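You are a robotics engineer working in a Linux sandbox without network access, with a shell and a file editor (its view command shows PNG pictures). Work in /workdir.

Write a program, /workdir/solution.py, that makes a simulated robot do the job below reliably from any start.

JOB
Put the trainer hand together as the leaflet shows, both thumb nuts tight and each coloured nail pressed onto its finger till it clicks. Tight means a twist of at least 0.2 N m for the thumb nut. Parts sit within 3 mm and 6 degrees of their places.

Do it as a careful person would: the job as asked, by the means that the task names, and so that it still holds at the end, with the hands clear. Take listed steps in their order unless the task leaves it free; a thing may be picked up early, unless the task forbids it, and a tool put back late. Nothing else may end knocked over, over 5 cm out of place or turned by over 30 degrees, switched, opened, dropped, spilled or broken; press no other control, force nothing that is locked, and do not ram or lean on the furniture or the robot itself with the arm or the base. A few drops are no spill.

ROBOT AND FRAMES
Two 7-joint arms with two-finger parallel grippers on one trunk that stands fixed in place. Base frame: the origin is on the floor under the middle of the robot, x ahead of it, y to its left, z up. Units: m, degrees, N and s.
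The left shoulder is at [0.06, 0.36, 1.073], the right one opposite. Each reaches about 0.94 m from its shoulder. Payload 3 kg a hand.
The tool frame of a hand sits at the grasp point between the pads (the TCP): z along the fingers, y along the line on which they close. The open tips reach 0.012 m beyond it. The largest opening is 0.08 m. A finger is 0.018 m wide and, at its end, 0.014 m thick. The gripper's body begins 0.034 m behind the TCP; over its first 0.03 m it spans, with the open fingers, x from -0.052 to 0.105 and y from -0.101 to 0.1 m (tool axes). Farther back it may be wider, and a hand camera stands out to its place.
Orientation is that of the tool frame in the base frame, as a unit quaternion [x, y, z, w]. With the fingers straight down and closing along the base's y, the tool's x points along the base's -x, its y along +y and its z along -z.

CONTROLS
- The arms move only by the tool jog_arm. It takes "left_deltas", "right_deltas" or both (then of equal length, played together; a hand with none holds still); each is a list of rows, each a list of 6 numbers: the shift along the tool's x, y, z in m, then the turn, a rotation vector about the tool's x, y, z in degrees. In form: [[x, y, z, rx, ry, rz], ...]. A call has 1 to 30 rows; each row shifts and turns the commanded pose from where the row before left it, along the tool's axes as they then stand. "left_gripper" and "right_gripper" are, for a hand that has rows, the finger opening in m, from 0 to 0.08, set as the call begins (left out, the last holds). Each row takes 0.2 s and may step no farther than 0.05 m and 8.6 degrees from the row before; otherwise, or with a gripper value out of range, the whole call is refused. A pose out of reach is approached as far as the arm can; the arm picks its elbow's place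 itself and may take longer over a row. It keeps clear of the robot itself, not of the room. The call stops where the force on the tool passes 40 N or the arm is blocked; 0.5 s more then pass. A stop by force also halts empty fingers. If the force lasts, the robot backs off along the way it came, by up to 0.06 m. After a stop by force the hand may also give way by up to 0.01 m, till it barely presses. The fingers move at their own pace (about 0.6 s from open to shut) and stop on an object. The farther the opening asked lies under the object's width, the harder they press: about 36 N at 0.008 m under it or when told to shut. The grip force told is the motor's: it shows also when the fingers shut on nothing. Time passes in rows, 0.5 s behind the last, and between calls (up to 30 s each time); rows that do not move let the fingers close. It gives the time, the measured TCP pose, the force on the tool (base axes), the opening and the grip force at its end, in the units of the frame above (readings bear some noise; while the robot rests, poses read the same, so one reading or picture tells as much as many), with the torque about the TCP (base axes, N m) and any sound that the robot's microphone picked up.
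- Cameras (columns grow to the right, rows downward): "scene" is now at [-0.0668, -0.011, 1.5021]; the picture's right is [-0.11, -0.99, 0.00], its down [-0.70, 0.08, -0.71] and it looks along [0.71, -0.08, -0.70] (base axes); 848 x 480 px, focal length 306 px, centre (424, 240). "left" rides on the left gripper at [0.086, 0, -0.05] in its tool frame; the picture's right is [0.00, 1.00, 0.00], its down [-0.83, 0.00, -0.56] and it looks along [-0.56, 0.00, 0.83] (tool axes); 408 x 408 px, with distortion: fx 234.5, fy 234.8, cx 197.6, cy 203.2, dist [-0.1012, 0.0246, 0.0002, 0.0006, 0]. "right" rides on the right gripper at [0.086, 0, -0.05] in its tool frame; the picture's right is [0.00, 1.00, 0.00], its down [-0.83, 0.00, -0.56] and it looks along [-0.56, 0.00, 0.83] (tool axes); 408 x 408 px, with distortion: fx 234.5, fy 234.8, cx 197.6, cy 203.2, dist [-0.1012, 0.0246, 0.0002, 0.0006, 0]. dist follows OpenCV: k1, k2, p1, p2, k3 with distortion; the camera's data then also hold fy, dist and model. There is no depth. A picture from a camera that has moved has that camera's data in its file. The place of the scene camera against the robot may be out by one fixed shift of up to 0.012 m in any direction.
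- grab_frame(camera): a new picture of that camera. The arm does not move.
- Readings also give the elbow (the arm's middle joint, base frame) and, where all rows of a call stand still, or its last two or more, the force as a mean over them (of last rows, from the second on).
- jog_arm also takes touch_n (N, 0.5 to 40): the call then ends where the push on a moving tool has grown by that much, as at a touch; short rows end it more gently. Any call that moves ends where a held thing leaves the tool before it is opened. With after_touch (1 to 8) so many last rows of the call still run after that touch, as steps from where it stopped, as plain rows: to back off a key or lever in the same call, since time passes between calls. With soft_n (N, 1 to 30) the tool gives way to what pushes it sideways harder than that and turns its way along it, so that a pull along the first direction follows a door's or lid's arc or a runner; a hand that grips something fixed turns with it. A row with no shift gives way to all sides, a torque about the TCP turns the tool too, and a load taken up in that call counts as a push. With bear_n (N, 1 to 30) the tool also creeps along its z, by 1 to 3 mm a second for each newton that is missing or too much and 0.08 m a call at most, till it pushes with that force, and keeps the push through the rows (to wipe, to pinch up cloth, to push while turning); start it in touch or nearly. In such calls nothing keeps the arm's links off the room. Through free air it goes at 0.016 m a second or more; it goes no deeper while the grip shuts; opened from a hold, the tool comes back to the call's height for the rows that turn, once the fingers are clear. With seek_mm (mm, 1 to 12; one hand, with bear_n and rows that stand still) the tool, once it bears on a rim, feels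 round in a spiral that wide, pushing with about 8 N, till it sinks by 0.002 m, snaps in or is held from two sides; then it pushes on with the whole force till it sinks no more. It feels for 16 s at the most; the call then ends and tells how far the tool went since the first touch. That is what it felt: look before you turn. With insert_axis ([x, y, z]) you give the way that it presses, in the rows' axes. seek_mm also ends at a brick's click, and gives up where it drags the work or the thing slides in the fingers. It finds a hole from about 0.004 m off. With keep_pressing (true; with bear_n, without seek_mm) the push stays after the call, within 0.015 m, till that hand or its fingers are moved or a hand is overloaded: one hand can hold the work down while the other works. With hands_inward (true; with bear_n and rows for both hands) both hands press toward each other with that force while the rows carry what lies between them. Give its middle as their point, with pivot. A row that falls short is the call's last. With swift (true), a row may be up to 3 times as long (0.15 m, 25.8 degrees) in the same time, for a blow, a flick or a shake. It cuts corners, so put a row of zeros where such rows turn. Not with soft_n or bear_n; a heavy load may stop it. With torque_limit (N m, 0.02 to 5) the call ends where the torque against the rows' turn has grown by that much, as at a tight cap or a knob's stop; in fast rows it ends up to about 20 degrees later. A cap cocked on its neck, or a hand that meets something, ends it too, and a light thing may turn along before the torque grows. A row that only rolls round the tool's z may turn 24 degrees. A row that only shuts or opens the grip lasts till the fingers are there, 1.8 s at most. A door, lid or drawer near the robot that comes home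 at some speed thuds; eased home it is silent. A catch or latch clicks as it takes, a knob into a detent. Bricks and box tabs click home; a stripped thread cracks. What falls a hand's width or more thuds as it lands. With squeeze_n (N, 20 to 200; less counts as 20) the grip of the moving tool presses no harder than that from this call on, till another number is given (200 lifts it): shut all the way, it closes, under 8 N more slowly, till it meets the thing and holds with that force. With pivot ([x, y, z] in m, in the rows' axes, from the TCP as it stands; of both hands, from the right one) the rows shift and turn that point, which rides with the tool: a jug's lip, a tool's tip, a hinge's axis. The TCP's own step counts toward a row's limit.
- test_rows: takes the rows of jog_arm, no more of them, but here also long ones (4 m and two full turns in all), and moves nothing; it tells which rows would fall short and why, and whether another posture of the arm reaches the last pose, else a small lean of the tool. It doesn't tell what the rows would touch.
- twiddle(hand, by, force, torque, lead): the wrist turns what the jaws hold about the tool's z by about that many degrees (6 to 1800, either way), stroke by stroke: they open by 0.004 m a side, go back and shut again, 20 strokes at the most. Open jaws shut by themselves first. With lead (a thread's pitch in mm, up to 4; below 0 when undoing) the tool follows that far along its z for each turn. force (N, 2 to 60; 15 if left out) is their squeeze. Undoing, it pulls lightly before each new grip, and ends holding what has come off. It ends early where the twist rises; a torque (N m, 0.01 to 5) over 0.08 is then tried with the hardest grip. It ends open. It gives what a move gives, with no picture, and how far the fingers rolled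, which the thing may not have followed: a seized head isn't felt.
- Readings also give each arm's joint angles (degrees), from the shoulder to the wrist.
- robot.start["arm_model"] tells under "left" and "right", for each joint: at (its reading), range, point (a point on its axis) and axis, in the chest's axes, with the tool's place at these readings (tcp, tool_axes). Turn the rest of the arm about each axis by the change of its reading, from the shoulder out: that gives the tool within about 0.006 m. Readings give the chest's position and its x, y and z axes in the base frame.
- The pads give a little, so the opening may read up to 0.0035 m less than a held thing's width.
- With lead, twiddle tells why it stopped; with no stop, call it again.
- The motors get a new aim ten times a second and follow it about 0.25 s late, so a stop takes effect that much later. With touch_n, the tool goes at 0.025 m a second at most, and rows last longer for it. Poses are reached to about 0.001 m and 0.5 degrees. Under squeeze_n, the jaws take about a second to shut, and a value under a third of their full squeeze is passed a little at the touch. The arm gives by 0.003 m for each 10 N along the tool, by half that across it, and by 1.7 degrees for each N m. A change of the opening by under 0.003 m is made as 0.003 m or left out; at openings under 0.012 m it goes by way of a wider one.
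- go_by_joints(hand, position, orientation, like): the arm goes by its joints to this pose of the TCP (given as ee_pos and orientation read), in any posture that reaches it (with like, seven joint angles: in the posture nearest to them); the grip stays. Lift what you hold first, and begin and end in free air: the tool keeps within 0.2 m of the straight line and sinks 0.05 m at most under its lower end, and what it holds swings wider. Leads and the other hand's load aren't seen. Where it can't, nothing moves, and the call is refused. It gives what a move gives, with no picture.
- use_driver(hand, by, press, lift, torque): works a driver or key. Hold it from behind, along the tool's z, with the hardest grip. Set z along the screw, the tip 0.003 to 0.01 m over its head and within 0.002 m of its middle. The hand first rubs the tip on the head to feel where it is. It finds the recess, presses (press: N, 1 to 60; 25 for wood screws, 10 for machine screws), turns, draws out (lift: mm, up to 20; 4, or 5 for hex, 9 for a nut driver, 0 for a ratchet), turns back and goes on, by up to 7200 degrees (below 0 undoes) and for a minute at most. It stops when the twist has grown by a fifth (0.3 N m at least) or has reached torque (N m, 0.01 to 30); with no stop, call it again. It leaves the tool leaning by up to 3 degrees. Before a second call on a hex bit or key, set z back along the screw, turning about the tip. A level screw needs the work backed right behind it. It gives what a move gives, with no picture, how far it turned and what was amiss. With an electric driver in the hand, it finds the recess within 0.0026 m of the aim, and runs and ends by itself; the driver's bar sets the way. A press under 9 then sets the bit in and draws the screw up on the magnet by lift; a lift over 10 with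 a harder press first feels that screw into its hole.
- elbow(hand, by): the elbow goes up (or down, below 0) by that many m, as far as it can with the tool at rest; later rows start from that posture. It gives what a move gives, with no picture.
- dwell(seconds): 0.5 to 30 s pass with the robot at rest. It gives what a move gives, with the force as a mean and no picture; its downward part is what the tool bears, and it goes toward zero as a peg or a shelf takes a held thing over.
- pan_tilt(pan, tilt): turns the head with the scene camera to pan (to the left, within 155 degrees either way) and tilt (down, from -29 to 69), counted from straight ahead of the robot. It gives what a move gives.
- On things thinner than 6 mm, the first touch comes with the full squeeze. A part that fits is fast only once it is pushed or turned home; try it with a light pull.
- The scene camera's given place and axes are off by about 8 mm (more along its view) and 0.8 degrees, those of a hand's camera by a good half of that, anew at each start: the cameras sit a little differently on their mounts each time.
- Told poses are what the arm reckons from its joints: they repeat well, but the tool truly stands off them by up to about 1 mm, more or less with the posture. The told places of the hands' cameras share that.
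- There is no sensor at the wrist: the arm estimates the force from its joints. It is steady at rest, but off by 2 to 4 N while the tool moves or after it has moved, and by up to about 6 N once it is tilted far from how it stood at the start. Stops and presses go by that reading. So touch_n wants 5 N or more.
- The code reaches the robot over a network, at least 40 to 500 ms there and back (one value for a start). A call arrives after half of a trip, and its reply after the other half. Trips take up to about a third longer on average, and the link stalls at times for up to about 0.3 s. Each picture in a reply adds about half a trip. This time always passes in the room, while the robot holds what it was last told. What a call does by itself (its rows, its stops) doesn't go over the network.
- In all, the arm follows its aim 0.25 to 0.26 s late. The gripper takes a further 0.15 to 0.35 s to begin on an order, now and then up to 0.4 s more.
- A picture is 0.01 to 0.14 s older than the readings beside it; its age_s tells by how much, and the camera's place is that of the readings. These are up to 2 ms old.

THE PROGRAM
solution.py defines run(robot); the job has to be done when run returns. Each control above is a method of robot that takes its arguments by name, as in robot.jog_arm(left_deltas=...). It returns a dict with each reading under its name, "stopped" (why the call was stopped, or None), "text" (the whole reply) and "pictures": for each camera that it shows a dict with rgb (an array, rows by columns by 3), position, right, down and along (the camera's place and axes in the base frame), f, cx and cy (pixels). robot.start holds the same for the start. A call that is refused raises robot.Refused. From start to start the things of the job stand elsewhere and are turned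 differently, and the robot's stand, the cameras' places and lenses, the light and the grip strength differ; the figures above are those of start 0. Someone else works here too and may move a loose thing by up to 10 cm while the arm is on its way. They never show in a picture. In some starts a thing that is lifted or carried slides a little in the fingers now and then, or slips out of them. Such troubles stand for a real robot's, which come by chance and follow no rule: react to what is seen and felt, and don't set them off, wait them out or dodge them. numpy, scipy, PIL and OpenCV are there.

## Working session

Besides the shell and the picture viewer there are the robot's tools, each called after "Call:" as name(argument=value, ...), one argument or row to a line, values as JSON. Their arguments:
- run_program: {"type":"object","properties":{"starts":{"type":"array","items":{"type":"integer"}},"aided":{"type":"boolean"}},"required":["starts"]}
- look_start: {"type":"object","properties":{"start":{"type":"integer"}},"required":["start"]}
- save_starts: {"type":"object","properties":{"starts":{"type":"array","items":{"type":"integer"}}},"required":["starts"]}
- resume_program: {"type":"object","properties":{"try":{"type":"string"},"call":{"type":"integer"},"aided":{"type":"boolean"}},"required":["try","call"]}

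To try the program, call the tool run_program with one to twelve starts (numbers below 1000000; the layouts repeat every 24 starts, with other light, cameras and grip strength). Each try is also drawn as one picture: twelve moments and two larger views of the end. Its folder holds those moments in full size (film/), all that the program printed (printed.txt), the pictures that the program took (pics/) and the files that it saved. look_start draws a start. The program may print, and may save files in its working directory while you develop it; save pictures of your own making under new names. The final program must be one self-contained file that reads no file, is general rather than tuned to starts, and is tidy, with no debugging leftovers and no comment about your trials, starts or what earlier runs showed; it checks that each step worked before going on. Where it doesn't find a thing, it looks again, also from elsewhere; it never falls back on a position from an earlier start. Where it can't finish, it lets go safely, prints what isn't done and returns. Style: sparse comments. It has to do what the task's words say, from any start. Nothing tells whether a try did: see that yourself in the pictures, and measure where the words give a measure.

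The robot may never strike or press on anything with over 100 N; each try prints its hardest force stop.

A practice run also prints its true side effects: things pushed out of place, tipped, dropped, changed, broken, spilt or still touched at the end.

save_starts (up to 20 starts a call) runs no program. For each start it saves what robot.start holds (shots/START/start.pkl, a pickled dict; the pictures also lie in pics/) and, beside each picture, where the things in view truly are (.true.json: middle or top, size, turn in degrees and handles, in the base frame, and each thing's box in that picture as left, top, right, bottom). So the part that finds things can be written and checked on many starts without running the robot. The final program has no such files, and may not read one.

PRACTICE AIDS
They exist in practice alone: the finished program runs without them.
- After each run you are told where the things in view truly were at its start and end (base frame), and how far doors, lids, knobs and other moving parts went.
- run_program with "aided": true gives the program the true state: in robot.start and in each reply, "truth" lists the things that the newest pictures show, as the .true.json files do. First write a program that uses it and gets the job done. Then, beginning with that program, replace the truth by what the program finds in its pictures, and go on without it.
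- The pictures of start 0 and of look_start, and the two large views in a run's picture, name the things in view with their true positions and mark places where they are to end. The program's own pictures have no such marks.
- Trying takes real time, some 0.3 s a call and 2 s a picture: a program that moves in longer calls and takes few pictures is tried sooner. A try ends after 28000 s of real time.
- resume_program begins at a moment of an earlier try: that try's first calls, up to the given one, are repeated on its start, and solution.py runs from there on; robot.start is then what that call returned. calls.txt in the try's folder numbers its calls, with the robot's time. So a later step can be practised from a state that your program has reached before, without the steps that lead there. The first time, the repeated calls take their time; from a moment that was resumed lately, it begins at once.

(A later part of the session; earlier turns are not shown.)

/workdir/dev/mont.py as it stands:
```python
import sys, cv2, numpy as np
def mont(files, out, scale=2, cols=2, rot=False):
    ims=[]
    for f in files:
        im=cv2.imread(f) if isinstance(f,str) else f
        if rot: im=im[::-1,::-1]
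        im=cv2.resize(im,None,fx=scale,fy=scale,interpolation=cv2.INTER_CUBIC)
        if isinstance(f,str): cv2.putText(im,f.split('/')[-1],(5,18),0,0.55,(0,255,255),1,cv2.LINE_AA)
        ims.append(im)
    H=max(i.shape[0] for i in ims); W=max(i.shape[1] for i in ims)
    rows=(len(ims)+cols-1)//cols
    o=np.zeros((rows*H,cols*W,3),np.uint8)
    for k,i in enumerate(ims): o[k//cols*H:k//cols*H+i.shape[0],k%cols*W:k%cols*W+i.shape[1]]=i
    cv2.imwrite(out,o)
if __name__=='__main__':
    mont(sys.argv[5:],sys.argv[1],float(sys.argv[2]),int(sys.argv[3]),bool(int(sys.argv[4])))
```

```bash
cd /workdir && cat dev/trace.py dev/res.py dev/sub.py dev/x1.py dev/t10.py; ls; ls dev
```

```text
# ======== dev tracer
import pickle as _pk, time as _tm, traceback as _tb
_ORIG={'trainer hand base':(12.5,31,-37),'hand cushion':(0,-18.7,-4.8),'trainer palm':(5.7,-17.1,-11),'trainer hand back':(5.7,-17.1,-5.5),'wrist cuff':(0,0,-10.4),'thumb nut':(0,0,-7)}
_SH={'trainer hand base':BASE,'hand cushion':CUSHION,'trainer palm':PALM,'trainer hand back':BACK,'wrist cuff':CUFF,'thumb nut':NUT,'trainer thumb':FINGERS[68,10.3],'trainer medium finger':FINGERS[82,8.85],'trainer long finger':FINGERS[96,8.85],'trainer short finger':FINGERS[66,8.85]}
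for _n,_L in (('trainer thumb',68),('trainer medium finger',82),('trainer long finger',96),('trainer short finger',66)): _ORIG[_n]=(-(_L-7.5)/2,0,-7.4)
for _c in NAILS: _ORIG[_c+' trainer nail']=(-4.7,0,-2.8); _SH[_c+' trainer nail']=NAILS[_c]
class _S: f=None; n=0; t=0; truth=[]; rec=[]; depth=0; job=None; fit=None; states=[]
def _say(*a):
    _S.f.write('%4d %5.0f '%(_S.n,_S.t)+' '*_S.depth+' '.join(str(x) for x in a)+'\n'); _S.f.flush()
def _v(x,k=1): return '('+','.join('%.*f'%(k,v) for v in x)+')'
def _vs_truth(shape,T):
    ts=[t for t in _S.truth if _SH.get(t['name']) is shape]
    if not ts: return ''
    if T is None: return 'true '+' '.join(_v(np.array(t['centre'])/MM,0)+'t%d'%t['tilt'] for t in ts)
    cs=[put(T,-np.array(_ORIG[t['name']])*MM) for t in ts]; k=int(np.argmin([np.linalg.norm(c-t['centre']) for c,t in zip(cs,ts)])); t=ts[k]
    ex=-90 if ('finger' in t['name'] or t['name']=='trainer thumb' or 'nail' in t['name']) else 0
    dy=wrap(heading(T[:3,0])-t['yaw']-ex); dy=0 if shape is NUT else wrap(2*dy)/2 if shape is CUFF else dy
    return 'err'+_v((cs[k]-t['centre'])/MM)+' yaw%.1f tilt %.0f/%d'%(dy,np.degrees(np.arccos(np.clip(T[2,2],-1,1))),t['tilt'])
class _Spy:
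    def __init__(s,r): s.r=r; s.start=r.start; s.Refused=r.Refused
    def __getattr__(s,name):
        def call(**k):
            try: r=getattr(s.r,name)(**k)
            except s.r.Refused as e: _say('REFUSED',name,e); raise
            _S.n+=1; _S.t=r.get('time_s',_S.t)
            if r.get('truth') and r.get('pictures'): _S.truth=r['truth']
            _S.rec.append((name,k,{a:({c:{x:y for x,y in p.items() if x!='rgb'} for c,p in b.items()} if a=='pictures' else b) for a,b in r.items() if a!='text'}))
            if r.get('stopped') or r.get('heard') or name=='twiddle':
                h=k.get('hand') or ('left' if 'left_deltas' in k else 'right')
                _say('~',name,{a:b for a,b in k.items() if a in('touch_n','bear_n','by')},str(r.get('stopped')).split('; the commanded')[0].replace('the force on the tool changed by as much as was asked','touch').replace('stopped in ','')[:130],'HEARD '+str(r['heard']) if r.get('heard') else '','F',_v(r[h+'_force'],0),'z%.1f'%(r[h+'_ee_pos'][2]*1000-740),'gap%.1f'%(r[h+'_finger_gap']*1000),[b for a,b in r.items() if 'went' in a or 'rolled' in a])
            return r
        return call
_fit_init=Fit.__init__
def _init(s,*a,**k): _fit_init(s,*a,**k); _S.fit=s; _S.fits.append(s)
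_S.fits=[]; Fit.__init__=_init
def _state(j):
    sc=j.scene
    return dict(edge=sc.edge,base=sc.base,boards=[T for s,T in sc.boards],parts=[(p.T,p.last,p.mounted,list(p.tried)) for p in sc.parts],eyes=[(a.eye.on_tool,a.eye.mount,a.eye.datum,a.eye.white) for a in j.arms],aims=[a.aim for a in j.arms],shoulders=[a.shoulder for a in j.arms],active=j.arms.index(j.active))
def _hold(h): return '%s %s G%s lean%.0f/%.0f open%.0f room%.1f c%.1f%s'%(h.part.name,h.arm.side[0],_v(h.G[:3,3]/MM,0),lean(h.start) if h.start is not None else -1,lean(h.G),(h.opening-h.width)/MM,h.room/MM,h.cost,'' if h.square else ' unsquare')
def _wrap(name,pre=None,post=None):
    old=getattr(Job,name)
    def new(j,*a,**k):
        if name in('mount','inspect','pick','look_in_hand','bring','put_down'): _S.states.append((name,getattr(a[0],'name',None) or a[0].part.name,_S.n,_state(j),getattr(a[0],'G',None)))
        c=pre(j,*a) if pre else None
        if isinstance(c,str): _say(name,c)
        _S.depth+=1; _S.fits=[]
        try: r=old(j,*a,**k)
        except Exception as e: _S.depth-=1; _say(name,'!!',type(e).__name__,e); raise
        _S.depth-=1
        if post: _say(name,post(j,r,c,*a))
        return r
    setattr(Job,name,new)
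def _insp(j,r,c,p):
    f=[f for f in _S.fits if f.T is p.T] or sorted([f for f in _S.fits if hasattr(f,'merit')],key=lambda f:-f.merit)[:1]
    s='%s %s '%(p.name,r)+('score%.2f n%d area%.0f '%(f[0].score,f[0].count,f[0].area) if f else '')+_vs_truth(p.shape,p.T if r else None)
    if r:
        m=j.misplacement(p)
        riv=[g.merit for g in _S.fits if hasattr(g,'merit') and (g.shape is not p.shape or g.T[:3,2]@p.T[:3,2]<.7)]
        s+=' seat(%.1f,%.1f,%.1f)'%(m[0]/MM,m[1]/MM,m[2]) if m[0]<.02 else ' at'+_v(p.centre/MM,0)+(' gap%.2f'%(f[0].merit-max(riv)) if riv and f else '')
    return s
def _hand(j,r,G,h):
    d=log(G@inv(h.G)); f=_S.fit
    return 'score%.2f n%d moved%s%s '%(f.score,f.count,_v(d[:3]/MM),_v(np.degrees(d[3:])))+_vs_truth(h.part.shape,h.arm.at@inv(h.G))
_wrap('mount',lambda j,p:p.name)
_wrap('inspect',None,_insp)
_wrap('pick',lambda j,h:_hold(h))
_wrap('grasp',lambda j,h,T:'look score%.2f n%d corr%s'%(_S.fit.score,_S.fit.count,_v((T[:3,3]-h.start[:3,3])/MM)),lambda j,r,c,h,T:'gap%.1f F%s'%(h.arm.gap/MM,_v(h.arm.force,0)))
_wrap('look_in_hand',lambda j,h:h.G,_hand)
_wrap('place',lambda j,h,r:'lift%.1f lean%.0f play%.0f c%.1f'%((r.goal[2,3]-h.part.seat[2,3])/MM,lean(j.scene.base@r.goal@h.G),r.play/MM,r.cost))
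_wrap('thread',lambda j,a,T,h:(_S.fit.score,_S.fit.count,_vs_truth(BASE,_S.fit.T)),lambda j,r,c,a,T,h:'%s off%s F%s | hover base %.2f n%d %s'%(r,_v((a.at[:3,3]-T[:3,3])/MM),_v(a.force,0),*c))
_wrap('press_on',None,lambda j,r,c,a,T,h:'%s off%s'%(r,_v((a.at[:3,3]-T[:3,3])/MM)))
_wrap('track_base',None,lambda j,r,c,v:'%s score%.2f n%d '%(r,_S.fit.score,_S.fit.count)+_vs_truth(BASE,j.scene.base))
_wrap('calibrate',None,lambda j,r,c,v:'%s score%.2f mount%s '%(r,_S.fit.score,_v(v[0].eye.mount[:3,3]/MM))+_vs_truth(BASE,j.scene.base))
_wrap('feel_table',None,lambda j,r,c,a:'%.1f'%(a.eye.datum[2,3]/MM))
_wrap('survey',None,lambda j,r,c:'edge %s missing %s shift %s'%(_v(j.scene.edge,3),[p.name for p in j.scene.parts if p.T is None],_v(base_shift(j.scene,j.arms)/MM,0)))
_wrap('put_down',lambda j,h:_hold(h),lambda j,r,c,h:'at'+_v(h.part.centre/MM,0))
_wrap('hand_over',lambda j,h:'',lambda j,r,c,h:_hold(r))
_wrap('tighten',None,lambda j,r,c,n:str(r))
_wrap('recover',lambda j:'')
_wrap('draw_base_near',None,lambda j,r,c:'rest '+_v(base_shift(j.scene,j.arms)/MM,0))
for _n in ('bring','nudge','review'):
    if hasattr(Job,_n): _wrap(_n,(lambda j,*a:'') if _n!='bring' else None)
_job_init=Job.__init__
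def _ji(j,r): _job_init(j,r); _S.job=j; _hook(j)
Job.__init__=_ji
def _hook(j): pass
def _restore(j,st):
    sc=j.scene; sc.edge,sc.base=st['edge'],st['base']; sc.boards=list(zip(BOARDS,st['boards']))
    for p,(T,last,m,tried) in zip(sc.parts,st['parts']): p.T,p.last,p.mounted,p.tried=T,last,m,list(tried)
    for a,e,aim,sh in zip(j.arms,st['eyes'],st['aims'],st['shoulders']): a.eye.on_tool,a.eye.mount,a.eye.datum,a.eye.white=e; a.aim=aim; a.shoulder=sh; a.read(a.reply)
    j.active=j.arms[st['active']]
_run=run
def run(robot):
    _S.f=open('trace.txt','w'); _S.truth=robot.start.get('truth') or []; t0=_tm.process_time()
    if len(robot.start.get('pictures',{}))<3:
        st=robot.dwell(seconds=.5); st['pictures']={h:robot.grab_frame(camera=h)['pictures'][h] for h in ('left','right')}; st['arm_model']={h:{'point':[[.06,y,0]]} for h,y in (('left',.36),('right',-.36))}; robot.start=st
    try: _run(_Spy(robot))
    except Exception: _say(_tb.format_exc()); print(_tb.format_exc()[-400:])
    finally:
        _pk.dump(dict(start={a:b for a,b in robot.start.items() if a!='text'},rec=_S.rec,states=_S.states),open('rec.pkl','wb'))
        print('sim %.0f s, cpu %.0f s, calls %d'%(_S.t,_tm.process_time()-t0,_S.n))
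# usage: python3 dev/res.py RUN CALL  -> dev/_state.py (restores the job's state at that call)
import pickle,sys,base64,zlib
d=pickle.load(open(f'/workdir/runs/{sys.argv[1]}/rec.pkl','rb')); n=int(sys.argv[2])
st=[x for x in d['states'] if x[2]<=n][-1]; print(st[:3])
open('/workdir/dev/_state.py','w').write(f"import base64,zlib\n_ST=_pk.loads(zlib.decompress(base64.b64decode({base64.b64encode(zlib.compress(pickle.dumps(st[3])))!r})))\ndef _hook(j): _restore(j,_ST)\nJob.survey=lambda j:None\nJob.draw_base_near=lambda j:None\n")
import os; os.chdir('/workdir')
def sub(f,a,b,n=1):
    s=open(f).read(); assert s.count(a)>=1,(f,a); assert n==0 or s.count(a)==1,('many',f,a); open(f,'w').write(s.replace(a,b))
def block(f,a,b,new):
    s=open(f).read(); i=s.index(a); j=s.index(b,i+1) if b else len(s); open(f,'w').write(s[:i]+new+s[j:])
_OFF={'purple nail':(0,0,0),'blue nail':(0,0,0),'teal nail':(2,0,0),'red nail':(0,2,0),'yellow nail':(-2,0,4)}
def _true_pose(t):
    extra=-90 if ('finger' in t['name'] or t['name']=='trainer thumb' or 'nail' in t['name']) else 0
    return pose(t['centre'])@turn(Z,t['yaw']+extra)@flat(*_ORIG[t['name']])
def _errs(names):
    b=[t for t in _S.truth if t['name']=='trainer hand base']
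    if not b: return ''
    B=_true_pose(b[0]); s=''
    for p in _S.job.scene.parts:
        for t in _S.truth:
            if p.name in names and _SH.get(t['name']) is p.shape:
                c=put(inv(B@p.seat),t['centre'])+np.array(_ORIG[t['name']])*MM
                if np.linalg.norm(c[:2])<.012 and abs(c[2])<.02: s+=' %s%s y%.0f t%d'%(p.name[:6],_v(c/MM,0),wrap(heading((inv(B@p.seat)@_true_pose(t))[:3,0])),t['tilt'])
    return s
def _exp(j):
    sc=j.scene
    for nail,finger in zip(sc.steps[-1],sc.steps[2]):
        j.locate(nail); (hold,rel),_=j.plan(nail); arm=hold.arm; j.check_base(arm); j.pick(hold)
        dx,dy,yaw=_OFF[nail.name]
        T=sc.base@nail.seat@flat(dx,dy,0,yaw)@hold.G
        j.travel(arm,raised(T,.010)); arm.fly(raised(T,.008)); arm.look(); _say('BEFORE',_errs([nail.name,finger.name,'palm']))
        arm.jog([STILL]*3); f0=arm.force.copy(); line=[]
        for k in range(24):
            arm.jog([[0,0,.0008,0,0,0],STILL,STILL]); d=put(inv(sc.base@nail.seat),(arm.at@inv(hold.G))[:3,3])/MM; F=arm.force-f0
            line.append('%.1f:%.0f%s'%(d[2],F[2],'!'+arm.reply['heard'] if arm.reply.get('heard') else ''))
            if arm.reply.get('heard') or F[2]>30: break
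        _say('PROFILE',nail.name,' '.join(line),'xy',_v(d[:2]),'F',_v(F,0))
        arm.look(); _say('PRESSED',_errs([nail.name,finger.name,'palm']))
        j.ease(arm,f0[2],0); _say('eased',_v(arm.force-f0,0)); j.let_go(arm,hold.width+.006)
        nail.T=sc.base@nail.seat; j.inspect(nail); nail.mounted=True; _say('AFTER',_errs([nail.name,finger.name,'palm']))
Job.assemble=_exp
# planner test on surveyed scenes (cached)
exec(open('/workdir/dev/off.py').read())
import os
def scene_of(n):
    f=f'/workdir/tmp/scene{n}.pkl'
    if not os.path.exists(f):
        d,arms,views,truth,sc=surveyed(n)
        for p in sc.parts:
            t=match(p,truth)
            if t is not None and t['tilt']<3: p.T=true_pose(t)
        pickle.dump((sc.edge,sc.base,[T for s,T in sc.boards],[p.T for p in sc.parts]),open(f,'wb'))
    d,arms,views,truth=load(n); sc=Scene(); sc.edge,sc.base,b,ts=pickle.load(open(f,'rb')); sc.boards=list(zip(BOARDS,b))
    for p,T in zip(sc.parts,ts): p.T=T
    return sc,[arms['left'],arms['right']]
def desc(h):
    G=h.G; return '%s G(%s) lean %.0f roll %.0f play %.0f room %.1f c%.1f'%(h.arm.side[0],','.join('%.0f'%v for v in G[:3,3]/MM),lean(h.part.T@G),np.degrees(np.arcsin(G[2,1])),(h.opening-h.width)/MM,h.room/MM,h.cost)
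if __name__=='__main__':
  for n in [int(a) for a in sys.argv[1:]] or STARTS:
    sc,arms=scene_of(n); t0=time.time(); sh=base_shift(sc,arms); sc.base=pose(sh)@sc.base
    print('==',n,'shift',(sh/MM).round()[:2],'stud stretch',[round(min(a.stance(pose(put(sc.base,np.array([0,y,75])*MM))@DOWN)[0] for a in arms),3) for y in (0,56)],'%.1fs'%(time.time()-t0))
    for p in sc.parts:
        t0=time.time(); rel=Relief(sc.things(p)); opts=[holds(a,p,rel) for a in arms]
        plans=[r for r in (best_release(o,sc.base,rel) for o in opts) if r]
        if plans:
            h,r=min(plans,key=lambda x:x[1].cost)
            if r.cost>7 or len(sys.argv)==2: print('  %-13s'%p.name,desc(h),'| lean %.0f lift %.1f play %.0f total %.1f'%(lean(sc.base@r.goal@h.G),(r.goal[2,3]-p.seat[2,3])/MM,r.play/MM,r.cost),'%.1fs'%(time.time()-t0))
        else: print('  %-13s'%p.name,'NO DIRECT up %.2f'%p.T[2,2],[len(o) for o in opts],[desc(o[0]) for o in opts if o] or ['skew %d '%k+desc(o[0]) for k in (20,-20,40,-40) for o in [holds(arms[int(p.centre[1]<0)],p,rel,k)] if o])
        p.mounted=True
__pycache__
dev
mk.sh
pics
runs
shots
solution.py
src
start0
tab.py
tmp
_state.py
c1.py
e1.py
e10.py
e11.py
e2.py
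e3.py
e4.py
e5.py
e6.py
e7.py
e8.py
e9.py
fingerfit.py
geo.py
handfit.py
hist.py
lib0.py
m1.py
m2.py
m3.py
m4.py
mont.py
nailfit.py
off.py
only.py
poses5.pkl
res.py
rp.py
shapes_fit.py
sub.py
t1.py
t10.py
t11.py
t12.py
t13.py
t2.py
t3.py
t4.py
t5.py
t6.py
t7.py
t8.py
t9.py
trace.py
v5.pkl
x1.py
xlib.py
```

```bash
cd /workdir && ls runs | tail -12; for s in 13 17 19; do echo "=== $s"; tail -32 runs/020_start$s/trace.txt | cut -c1-190; done
```

```text
017_start7
017_start8
018_start2
019_start13
019_start2
020_start10
020_start13
020_start17
020_start19
020_start2
020_start7
021_start2
=== 13
 166   286    look_in_hand score0.79 n125 moved(-0.4,-0.1,0.1)(-0.1,0.5,0.1) err(0.8,0.3,-1.1) yaw-0.2 tilt 2/3
 168   289    thread True off(0.1,0.1,-0.8) F(0,-1,-0) | hover base 0.63 n657 err(0.1,1.1,-0.3) yaw-0.4 tilt 0/0
 174   295   track_base True score0.62 n1422 err(0.5,0.9,-0.3) yaw-0.4 tilt 0/0
 174   295  inspect middle finger True score0.82 n383 area1274 err(-0.3,0.6,0.2) yaw0.2 tilt 2/0 seat(0.7,0.7,2.2)
 174   295 mount index finger
 178   300  inspect index finger True score0.76 n402 area1370 err(-0.1,0.1,-0.3) yaw0.0 tilt 2/0 at(851,-126,754) gap0.38
 178   300   pick index finger r G(14,-1,16) lean24/24 open4 room0.5 c13.4 unsquare
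 180   306    grasp look score0.79 n246 corr(0.1,-0.5,0.0)
 183   310    grasp gap17.1 F(2,1,4)
 184   312   put_down index finger r G(14,-1,16) lean24/24 open4 room0.5 c13.4 unsquare
 189   327   put_down at(610,-150,747)
 193   330  inspect index finger True score0.87 n412 area1384 err(-0.2,0.7,-1.6) yaw0.1 tilt 2/0 at(610,-150,746) gap0.44
 193   330   pick index finger r G(47,0,18) lean8/8 open12 room2.9 c2.5
 195   333    grasp look score0.80 n187 corr(-0.1,0.7,-0.0)
 198   338    grasp gap16.8 F(2,-1,-1)
 199   340   place lift3.5 lean1 play6 c4.2
 202   345    look_in_hand score0.80 n84 moved(-1.3,-0.1,-0.3)(-0.3,0.6,0.0) err(0.9,-0.0,-1.8) yaw-0.1 tilt 7/9
 204   348    thread True off(0.1,-0.3,0.0) F(0,-0,-1) | hover base 0.65 n771 err(0.1,1.5,-0.4) yaw-0.5 tilt 0/0
 210   354   track_base True score0.62 n1801 err(0.3,1.4,-0.2) yaw-0.2 tilt 0/0
 210   354  inspect index finger True score0.80 n341 area1123 err(-0.3,0.9,-0.1) yaw-0.4 tilt 2/0 seat(1.1,0.3,2.7)
 210   354 mount ring finger
 214   359  inspect ring finger True score0.87 n405 area1423 err(0.3,1.4,-1.2) yaw-0.0 tilt 1/0 at(652,-314,746) gap0.42
 214   359  bring !! Lost the jaws cannot get at the ring finger
 214   359 mount !! Lost the jaws cannot get at the ring finger
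 214   359 mount ring finger
 218   363  inspect ring finger True score0.86 n404 area1432 err(0.4,1.1,-0.9) yaw-0.2 tilt 1/0 at(652,-314,747) gap0.39
 218   363  bring !! Lost the jaws cannot get at the ring finger
 218   363 mount !! Lost the jaws cannot get at the ring finger
 218   363 mount ring finger
 222   367  inspect ring finger True score0.88 n404 area1421 err(0.3,1.2,-1.0) yaw-0.1 tilt 1/0 at(652,-314,746) gap0.42
 222   367  bring !! Lost the jaws cannot get at the ring finger
 222   367 mount !! Lost the jaws cannot get at the ring finger
=== 17
 264   450   put_down at(610,-150,747)
 268   453  inspect ring finger True score0.89 n412 area1438 err(0.0,-0.9,-1.1) yaw0.7 tilt 2/0 at(610,-151,746) gap0.44
 273   462   track_base True score0.54 n1909 err(-0.8,0.1,0.4) yaw-0.3 tilt 0/0
 273   462   pick ring finger l G(54,0,17) lean8/8 open12 room2.6 c2.6
 275   466    grasp look score0.80 n239 corr(-0.7,1.1,0.0)
 278   470    grasp gap16.8 F(-1,-2,0)
 279   471   place lift3.5 lean0 play6 c4.1
 282   478    look_in_hand score0.75 n175 moved(-0.9,0.2,-3.0)(-0.0,-3.6,0.0) err(-0.1,-0.1,0.0) yaw0.4 tilt 12/12
 285   480    look_in_hand score0.78 n176 moved(-0.0,0.0,0.1)(0.0,0.1,-0.0) err(0.2,0.1,0.0) yaw-0.3 tilt 8/8
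 287   483     ~ jog_arm {'touch_n': 7} row 4 (left hand): touch  F (-1,-0,-1) z67.4 gap16.6 []
 290   503    thread True off(-1.1,-2.0,-8.3) F(5,4,2) | hover base 0.50 n921 err(-0.5,0.8,0.4) yaw-0.8 tilt 0/0
 292   506   place !! Trouble the left arm did not get there: it fell short
 292   506  bring !! Trouble the left arm did not get there: it fell short
 292   506  recover 
 297   510   track_base False score0.39 n1691 err(0.2,0.1,0.4) yaw-0.3 tilt 0/0
 297   510  inspect ring finger True score0.86 n333 area1086 err(0.2,-0.1,-0.4) yaw0.6 tilt 1/0 seat(2.9,-0.9,2.3)
 297   510   pick ring finger l G(66,2,16) lean19/18 open36 room0.3 c22.5 unsquare
 299   513    grasp look score0.75 n162 corr(-0.1,-0.8,0.1)
 304   521    grasp !! Trouble the jaws shut badly on the ring finger
 304   521   pick !! Trouble the jaws shut badly on the ring finger
 304   521  bring !! Trouble the jaws shut badly on the ring finger
 304   521  recover 
 309   526   track_base True score0.49 n1698 err(-2.0,-1.8,0.7) yaw0.4 tilt 0/0
 309   526  inspect ring finger True score0.84 n341 area1110 err(0.6,-0.8,0.1) yaw0.2 tilt 1/0 seat(0.9,-0.7,1.3)
 309   526 mount thumb
 314   534  inspect thumb True score0.80 n391 area1252 err(-0.8,-0.8,0.3) yaw0.0 tilt 32/32 at(782,-251,758) gap0.15
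 314   534  bring !! Lost the jaws cannot get at the thumb
 314   534 mount !! Lost the jaws cannot get at the thumb
 314   534 mount thumb
 318   538  inspect thumb True score0.83 n389 area1244 err(-0.5,-1.1,-0.2) yaw-0.1 tilt 33/32 at(782,-251,757) gap0.18
 318   538  bring !! Lost the jaws cannot get at the thumb
 318   538 mount !! Lost the jaws cannot get at the thumb
=== 19
 224   362 mount index finger
 228   365  inspect index finger True score0.88 n362 area1264 err(1.1,0.2,-0.7) yaw-0.0 tilt 8/8 at(838,-402,760) gap0.45
 228   365   pick index finger r G(58,0,16) lean7/15 open12 room4.1 c5.9
 230   372    grasp look score0.85 n226 corr(-0.3,0.6,0.0)
 233   376    grasp gap16.8 F(0,-0,1)
 234   377   place lift3.5 lean23 play6 c9.3
 237   383    look_in_hand score0.67 n72 moved(-1.1,-0.2,0.5)(0.0,0.8,0.5) err(0.9,-0.2,-2.0) yaw-0.6 tilt 7/8
 239   385    thread True off(-0.1,0.5,-0.4) F(-0,1,1) | hover base 0.58 n567 err(-0.3,1.0,-0.5) yaw0.4 tilt 0/0
 245   391   track_base True score0.62 n1616 err(0.3,1.0,-0.3) yaw0.3 tilt 0/0
 245   391  inspect index finger True score0.88 n326 area1150 err(1.1,-0.5,-0.7) yaw0.2 tilt 2/0 seat(0.5,-0.1,1.6)
 245   391 mount ring finger
 249   395  inspect ring finger True score0.88 n394 area1428 err(0.4,0.6,-1.1) yaw0.2 tilt 1/0 at(797,-194,761) gap0.45
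 249   395   pick ring finger r G(54,0,17) lean8/8 open12 room4.0 c2.7
 251   398    grasp look score0.78 n190 corr(0.5,0.4,-0.0)
 254   402    grasp gap16.7 F(-0,1,1)
 255   404   place lift3.5 lean1 play6 c4.0
 258   409    look_in_hand score0.62 n58 moved(-0.8,-0.0,-0.6)(0.0,-0.1,0.3) err(1.0,2.5,-2.7) yaw0.3 tilt 8/8
 260   411    thread True off(1.5,-0.5,2.4) F(-1,0,5) | hover base 0.53 n855 err(-0.1,1.4,-0.4) yaw0.3 tilt 0/0
 266   418   track_base True score0.55 n2025 err(-0.0,1.2,-0.1) yaw0.2 tilt 0/0
 266   418  inspect ring finger True score0.87 n314 area1068 err(0.7,-0.1,-0.2) yaw0.6 tilt 8/7 seat(2.5,8.8,8.3)
 266   418  bring !! Lost the jaws cannot get at the ring finger
 266   418 mount !! Lost the jaws cannot get at the ring finger
 266   418 mount ring finger
 270   421   track_base True score0.56 n2025 err(-0.0,1.1,-0.0) yaw0.2 tilt 0/0
 270   421  inspect ring finger True score0.88 n308 area1073 err(0.7,-0.2,-0.3) yaw0.6 tilt 8/7 seat(2.5,8.7,8.3)
 270   421  bring !! Lost the jaws cannot get at the ring finger
 270   421 mount !! Lost the jaws cannot get at the ring finger
 270   421 mount ring finger
 274   424   track_base True score0.56 n2035 err(0.2,1.0,-0.0) yaw0.1 tilt 0/0
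 274   424  inspect ring finger True score0.88 n307 area1077 err(1.0,-0.3,-0.5) yaw0.5 tilt 8/7 seat(2.5,8.4,8.2)
 274   424  bring !! Lost the jaws cannot get at the ring finger
 274   424 mount !! Lost the jaws cannot get at the ring finger
```

```bash
cd /workdir && cat dev/off.py; ls runs/020_start13 shots | head -60
```

```text
import pickle, glob, sys, time
src=''.join(open(f).read() for f in sorted(glob.glob('/workdir/src/*.py')))
exec(compile(src,'src','exec'))
exec(open('/workdir/dev/xlib.py').read())
sys.path.insert(0,'/workdir/dev')
from mont import mont
STARTS=[0,2,3,5,7,8,10,14,16,17,19,23]
class FakeRobot:
    def __init__(s,start): s.start=start
def load(n):
    d=pickle.load(open(f'/workdir/runs/017_start{n}/survey.pkl','rb'))
    r=FakeRobot(d['start']); arms={s:Arm(r,s) for s in ('left','right')}
    views={(side,tag):View(arms[side].eye,p,gap) for side,tag,p,gap,tr in d['rec']}
    truth={}
    for side,tag,p,gap,tr in d['rec']:
        for t in tr: truth[(t['name'],round(t['centre'][0],2),round(t['centre'][1],2))]=t
    return d,arms,views,list(truth.values())
def balance(eye, views, z=.74):
    p=[]
    for v in views:
        im,ok=v.plan(v.raw.astype(np.float32),np.arange(.58,.95,.004),np.arange(-.3,.3,.004),z); p.append(im[ok])
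    q=np.log(np.vstack(p)+5); uv=q-q[:,1:2]
    g=np.median(uv,0)
    for r in (.15,.08,.05,.04): g=np.median(uv[np.linalg.norm(uv-g,axis=1)<r],0)
    eye.white=np.exp(g).astype(np.float32)
def draw(v,things,scale=3,crop=True,held=False,pad=25):
    im=cv2.resize(np.clip(v.rgb,0,255).astype(np.uint8)[...,::-1].copy(),None,fx=scale,fy=scale,interpolation=cv2.INTER_CUBIC); allp=[]
    for shape,T,*col in things:
        M=inv(v.eye.on_tool@v.eye.mount if held else v.camera)@T
        p,_,rim=outline(v,shape,M,1.5)
        if not len(p): continue
        uv=v.pixels(put(M,p)); allp.append(uv)
        for q in uv: cv2.circle(im,tuple(np.round(((q+.5)*scale-.5)*8).astype(int).tolist()),5,col[0] if col else (0,255,0),-1,cv2.LINE_AA,3)
    if crop and allp:
        a=np.vstack(allp); lo=np.clip(a.min(0)-pad,0,400).astype(int)*scale; hi=np.clip(a.max(0)+pad,8,408).astype(int)*scale
        im=im[lo[1]:max(hi[1],lo[1]+9),lo[0]:max(hi[0],lo[0]+9)]
    return im
def err(T,Tt):
    d=log(inv(Tt)@T); return np.round(np.r_[(T[:3,3]-Tt[:3,3])/MM,np.degrees(d[3:])],1)
np.set_printoptions(suppress=True,linewidth=200)
def calibrated(n):
    d,arms,views,truth=load(n)
    B=true_pose([t for t in truth if t['name']=='trainer hand base'][0]); fits={}
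    for side in ('left','right'):
        eye=arms[side].eye; vs=[v for (s,t),v in views.items() if s==side]
        balance(eye,[views[side,'A']])
        for v in vs: v.refresh()
        cs=[v for (s,t),v in views.items() if s==side and t[0] in 'cA']
        fits[side]=Fit([(BASE,np.eye(4))],B,cs,sigmas((20,20,.3),(.1,.1,10)),(14,10,7,5,3,2,1.5,1.2),mounts=True); fits[side].views=cs
        for v in vs: v.refresh()
    return d,arms,views,truth,fits,B
SH={'hand cushion':CUSHION,'trainer palm':PALM,'trainer hand back':BACK,'wrist cuff':CUFF,'thumb nut':NUT,'trainer thumb':FINGERS[68,10.3],'trainer medium finger':FINGERS[82,8.85],'trainer long finger':FINGERS[96,8.85],'trainer short finger':FINGERS[66,8.85]}
for c in NAILS: SH[c+' trainer nail']=NAILS[c]
def parts_of(truth):
    out=[]
    for t in truth:
        if t['name'] in SH and not any(o['name']==t['name'] and np.linalg.norm(np.subtract(o['centre'],t['centre']))<.012 for o in out): out.append(t)
    return out
def match(part,truth):
    ts=[t for t in parts_of(truth) if SH[t['name']] is part.shape]
    if not ts or part.T is None: return None
    return min(ts,key=lambda t:np.linalg.norm(np.array(t['centre'])-part.centre))
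def surveyed(n,tags='ABCD'):
    d,arms,views,truth,fits,B=calibrated(n)
    sc=Scene(); sc.base=fits['left'].T; vs=[v for (s,k),v in views.items() if k in tags]
    sc.edge=front_edge(vs); sc.find_parts(vs,sc.parts); sc.find_boards(vs)
    return d,arms,views,truth,sc
runs/020_start13:
calls.txt
film
film.png
pics
printed.txt
rec.pkl
solution.py
trace.txt

shots:
0
1
10
11
12
13
14
15
16
17
18
19
2
20
21
22
23
3
4
5
6
7
8
9
```

```bash
cd /workdir && grep -n "put_down\|hand_over\|tilt [5-9][0-9]/\|tilt 1[0-9][0-9]/\|unsquare" runs/020_start{2,7,10,13,17,19}/trace.txt | cut -c1-200 | sed 's/runs.020_//; s/.trace.txt//' | head -70
```

```text
start2:84: 218   385  inspect ring finger True score0.88 n333 area1247 err(0.4,0.5,-0.8) yaw-88.9 tilt 90/90 at(777,-152,748) gap0.47
start2:85: 218   385   pick ring finger r G(39,-10,8) lean8/82 open12 room0.8 c7.8 unsquare
start2:88: 224   394   put_down ring finger r G(39,-10,8) lean8/82 open12 room0.8 c7.8 unsquare
start2:89: 229   410   put_down at(710,-125,747)
start2:90: 234   415  inspect ring finger True score0.89 n344 area1295 err(0.0,-0.3,-0.8) yaw-89.4 tilt 90/90 at(712,-124,748) gap0.42
start2:94: 240   427   put_down ring finger r G(39,-7,7) lean1/90 open12 room2.7 c0.6
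start2:95: 245   444   put_down at(630,-150,747)
start2:96: 250   449  inspect ring finger True score0.89 n342 area1264 err(0.2,-0.1,-1.5) yaw-90.4 tilt 90/90 at(634,-152,747) gap0.52
start2:100: 256   459   put_down ring finger r G(39,-8,7) lean0/90 open12 room3.5 c0.3
start2:101: 260   472   put_down at(630,-150,747)
start7:83: 203   367   pick ring finger r G(25,-1,18) lean8/8 open28 room0.4 c21.0 unsquare
start7:86: 209   378   put_down ring finger r G(25,-1,18) lean8/8 open28 room0.4 c21.0 unsquare
start7:87: 214   390   put_down at(690,-250,755)
start7:111: 276   488  inspect cuff True score0.75 n376 area1639 err(0.1,-0.1,-0.6) yaw0.1 tilt 180/180 at(596,373,749) gap0.43
start7:115: 282   499   hand_over 
start7:116: 285   505    look_in_hand score0.91 n199 moved(-0.4,0.4,0.4)(-1.1,0.1,-0.3) err(0.4,-1.5,0.4) yaw6.1 tilt 90/90
start7:117: 290   522   hand_over cuff r G(0,0,24) lean-1/0 open-28 room0.0 c3.5
start7:118: 290   522   put_down cuff r G(0,0,24) lean-1/0 open-28 room0.0 c3.5
start7:120: 296   540   put_down at(690,-225,758)
start7:172: 413  1056   pick purple nail r G(2,0,8) lean2/0 open35 room8.0 c8.4 unsquare
start7:182: 431  1089   put_down purple nail r G(-17,0,8) lean27/53 open12 room0.6 c11.2
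start7:183: 436  1102   put_down at(710,150,750)
start7:199: 480  1178   pick blue nail r G(2,0,8) lean2/0 open35 room7.9 c8.1 unsquare
start7:330: 714  1606    put_down teal nail r G(2,0,12) lean4/3 open7 room1.4 c6.1
start7:331: 719  1618    put_down at(610,150,743)
start7:346: 753  1723    put_down teal nail r G(1,0,11) lean1/4 open12 room2.3 c2.5
start7:347: 758  1735    put_down at(610,150,743)
start7:348: 764  1747  inspect teal nail True score0.62 n163 area261 err(-0.6,-0.2,-0.9) yaw177.5 tilt 174/179 at(609,152,742) gap0.01
start7:352: 770  1758   hand_over 
start7:353: 773  1766    look_in_hand score0.41 n50 moved(0.0,0.0,0.0)(0.0,0.0,0.0) err(0.9,-0.3,0.6) yaw166.8 tilt 90/95
start7:354: 773  1766   hand_over teal nail l G(2,0,-11) lean6/180 open7 room0.4 c7.7
start7:355: 773  1766   put_down teal nail l G(2,0,-11) lean6/180 open7 room0.4 c7.7
start7:356: 773  1766   put_down !! Lost there is no room to put the teal nail down
start10:141: 333   867  inspect rear nut True score0.65 n124 area329 err(-1.0,-3.7,-0.5) yaw0.0 tilt 90/90 at(808,60,751) gap0.00
start10:142: 333   867   pick rear nut l G(-3,11,9) lean10/90 open38 room3.0 c12.2 unsquare
start10:149: 356   906  inspect rear nut True score0.73 n171 area338 err(0.8,-0.5,-0.1) yaw0.0 tilt 91/90 at(813,58,752) gap0.17
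start10:150: 356   906   pick rear nut l G(1,9,4) lean15/106 open12 room0.4 c12.2 unsquare
start10:153: 363   922   hand_over 
start10:154: 367   934    look_in_hand score0.61 n47 moved(-1.0,-1.5,-0.1)(-13.4,-2.2,-0.5) err(1.3,-0.2,-0.0) yaw0.0 tilt 175/179
start10:155: 367   934   hand_over rear nut l G(2,9,7) lean15/93 open12 room0.4 c12.2 unsquare
start10:156: 367   934   put_down rear nut l G(2,9,7) lean15/93 open12 room0.4 c12.2 unsquare
start10:157: 372   951   put_down at(750,75,763)
start10:158: 378   961  inspect rear nut True score0.69 n138 area299 err(-0.2,-0.6,-0.7) yaw0.0 tilt 92/90 at(752,68,765) gap0.24
start10:162: 385   974   hand_over 
start10:163: 388   981    look_in_hand score0.71 n81 moved(-0.8,-1.1,-0.7)(-2.0,1.6,0.0) err(-0.3,0.2,0.5) yaw0.0 tilt 91/90
start10:164: 388   981   hand_over rear nut l G(4,12,9) lean15/95 open7 room2.5 c6.4
start10:165: 388   981   put_down rear nut l G(4,12,9) lean15/95 open7 room2.5 c6.4
start10:166: 392   993   put_down at(750,75,763)
start13:69: 178   300   pick index finger r G(14,-1,16) lean24/24 open4 room0.5 c13.4 unsquare
start13:72: 184   312   put_down index finger r G(14,-1,16) lean24/24 open4 room0.5 c13.4 unsquare
start13:73: 189   327   put_down at(610,-150,747)
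start17:41: 110   204   pick little finger r G(38,1,18) lean9/8 open12 room0.4 c10.3 unsquare
start17:44: 116   215   put_down little finger r G(38,1,18) lean9/8 open12 room0.4 c10.3 unsquare
start17:45: 121   225   put_down at(630,175,747)
start17:80: 197   339   pick index finger r G(48,-3,16) lean24/22 open4 room1.4 c15.6 unsquare
start17:83: 203   347   put_down index finger r G(48,-3,16) lean24/22 open4 room1.4 c15.6 unsquare
start17:84: 208   364   put_down at(610,-150,747)
start17:110: 259   432   put_down ring finger r G(27,0,14) lean30/38 open12 room5.8 c6.5
start17:111: 264   450   put_down at(610,-150,747)
start17:127: 297   510   pick ring finger l G(66,2,16) lean19/18 open36 room0.3 c22.5 unsquare
start19:63: 166   267  inspect middle finger True score0.89 n413 area1684 err(0.7,0.2,-0.4) yaw-179.6 tilt 179/180 at(627,-396,747) gap0.35
start19:69: 181   286  inspect middle finger True score0.90 n410 area1713 err(0.5,-0.2,-0.5) yaw179.9 tilt 179/180 at(572,-458,747) gap0.38
start19:73: 187   296   hand_over 
start19:74: 190   304    look_in_hand score0.56 n143 moved(-0.2,0.4,-1.0)(-0.3,-0.4,-0.2) err(-0.8,-0.9,-1.6) yaw134.2 tilt 90/90
start19:75: 195   317   hand_over middle finger l G(67,0,14) lean-1/0 open-18 room0.0 c2.9
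start19:76: 195   317   put_down middle finger l G(67,0,14) lean-1/0 open-18 room0.0 c2.9
start19:77: 201   334   put_down at(590,-75,747)
```

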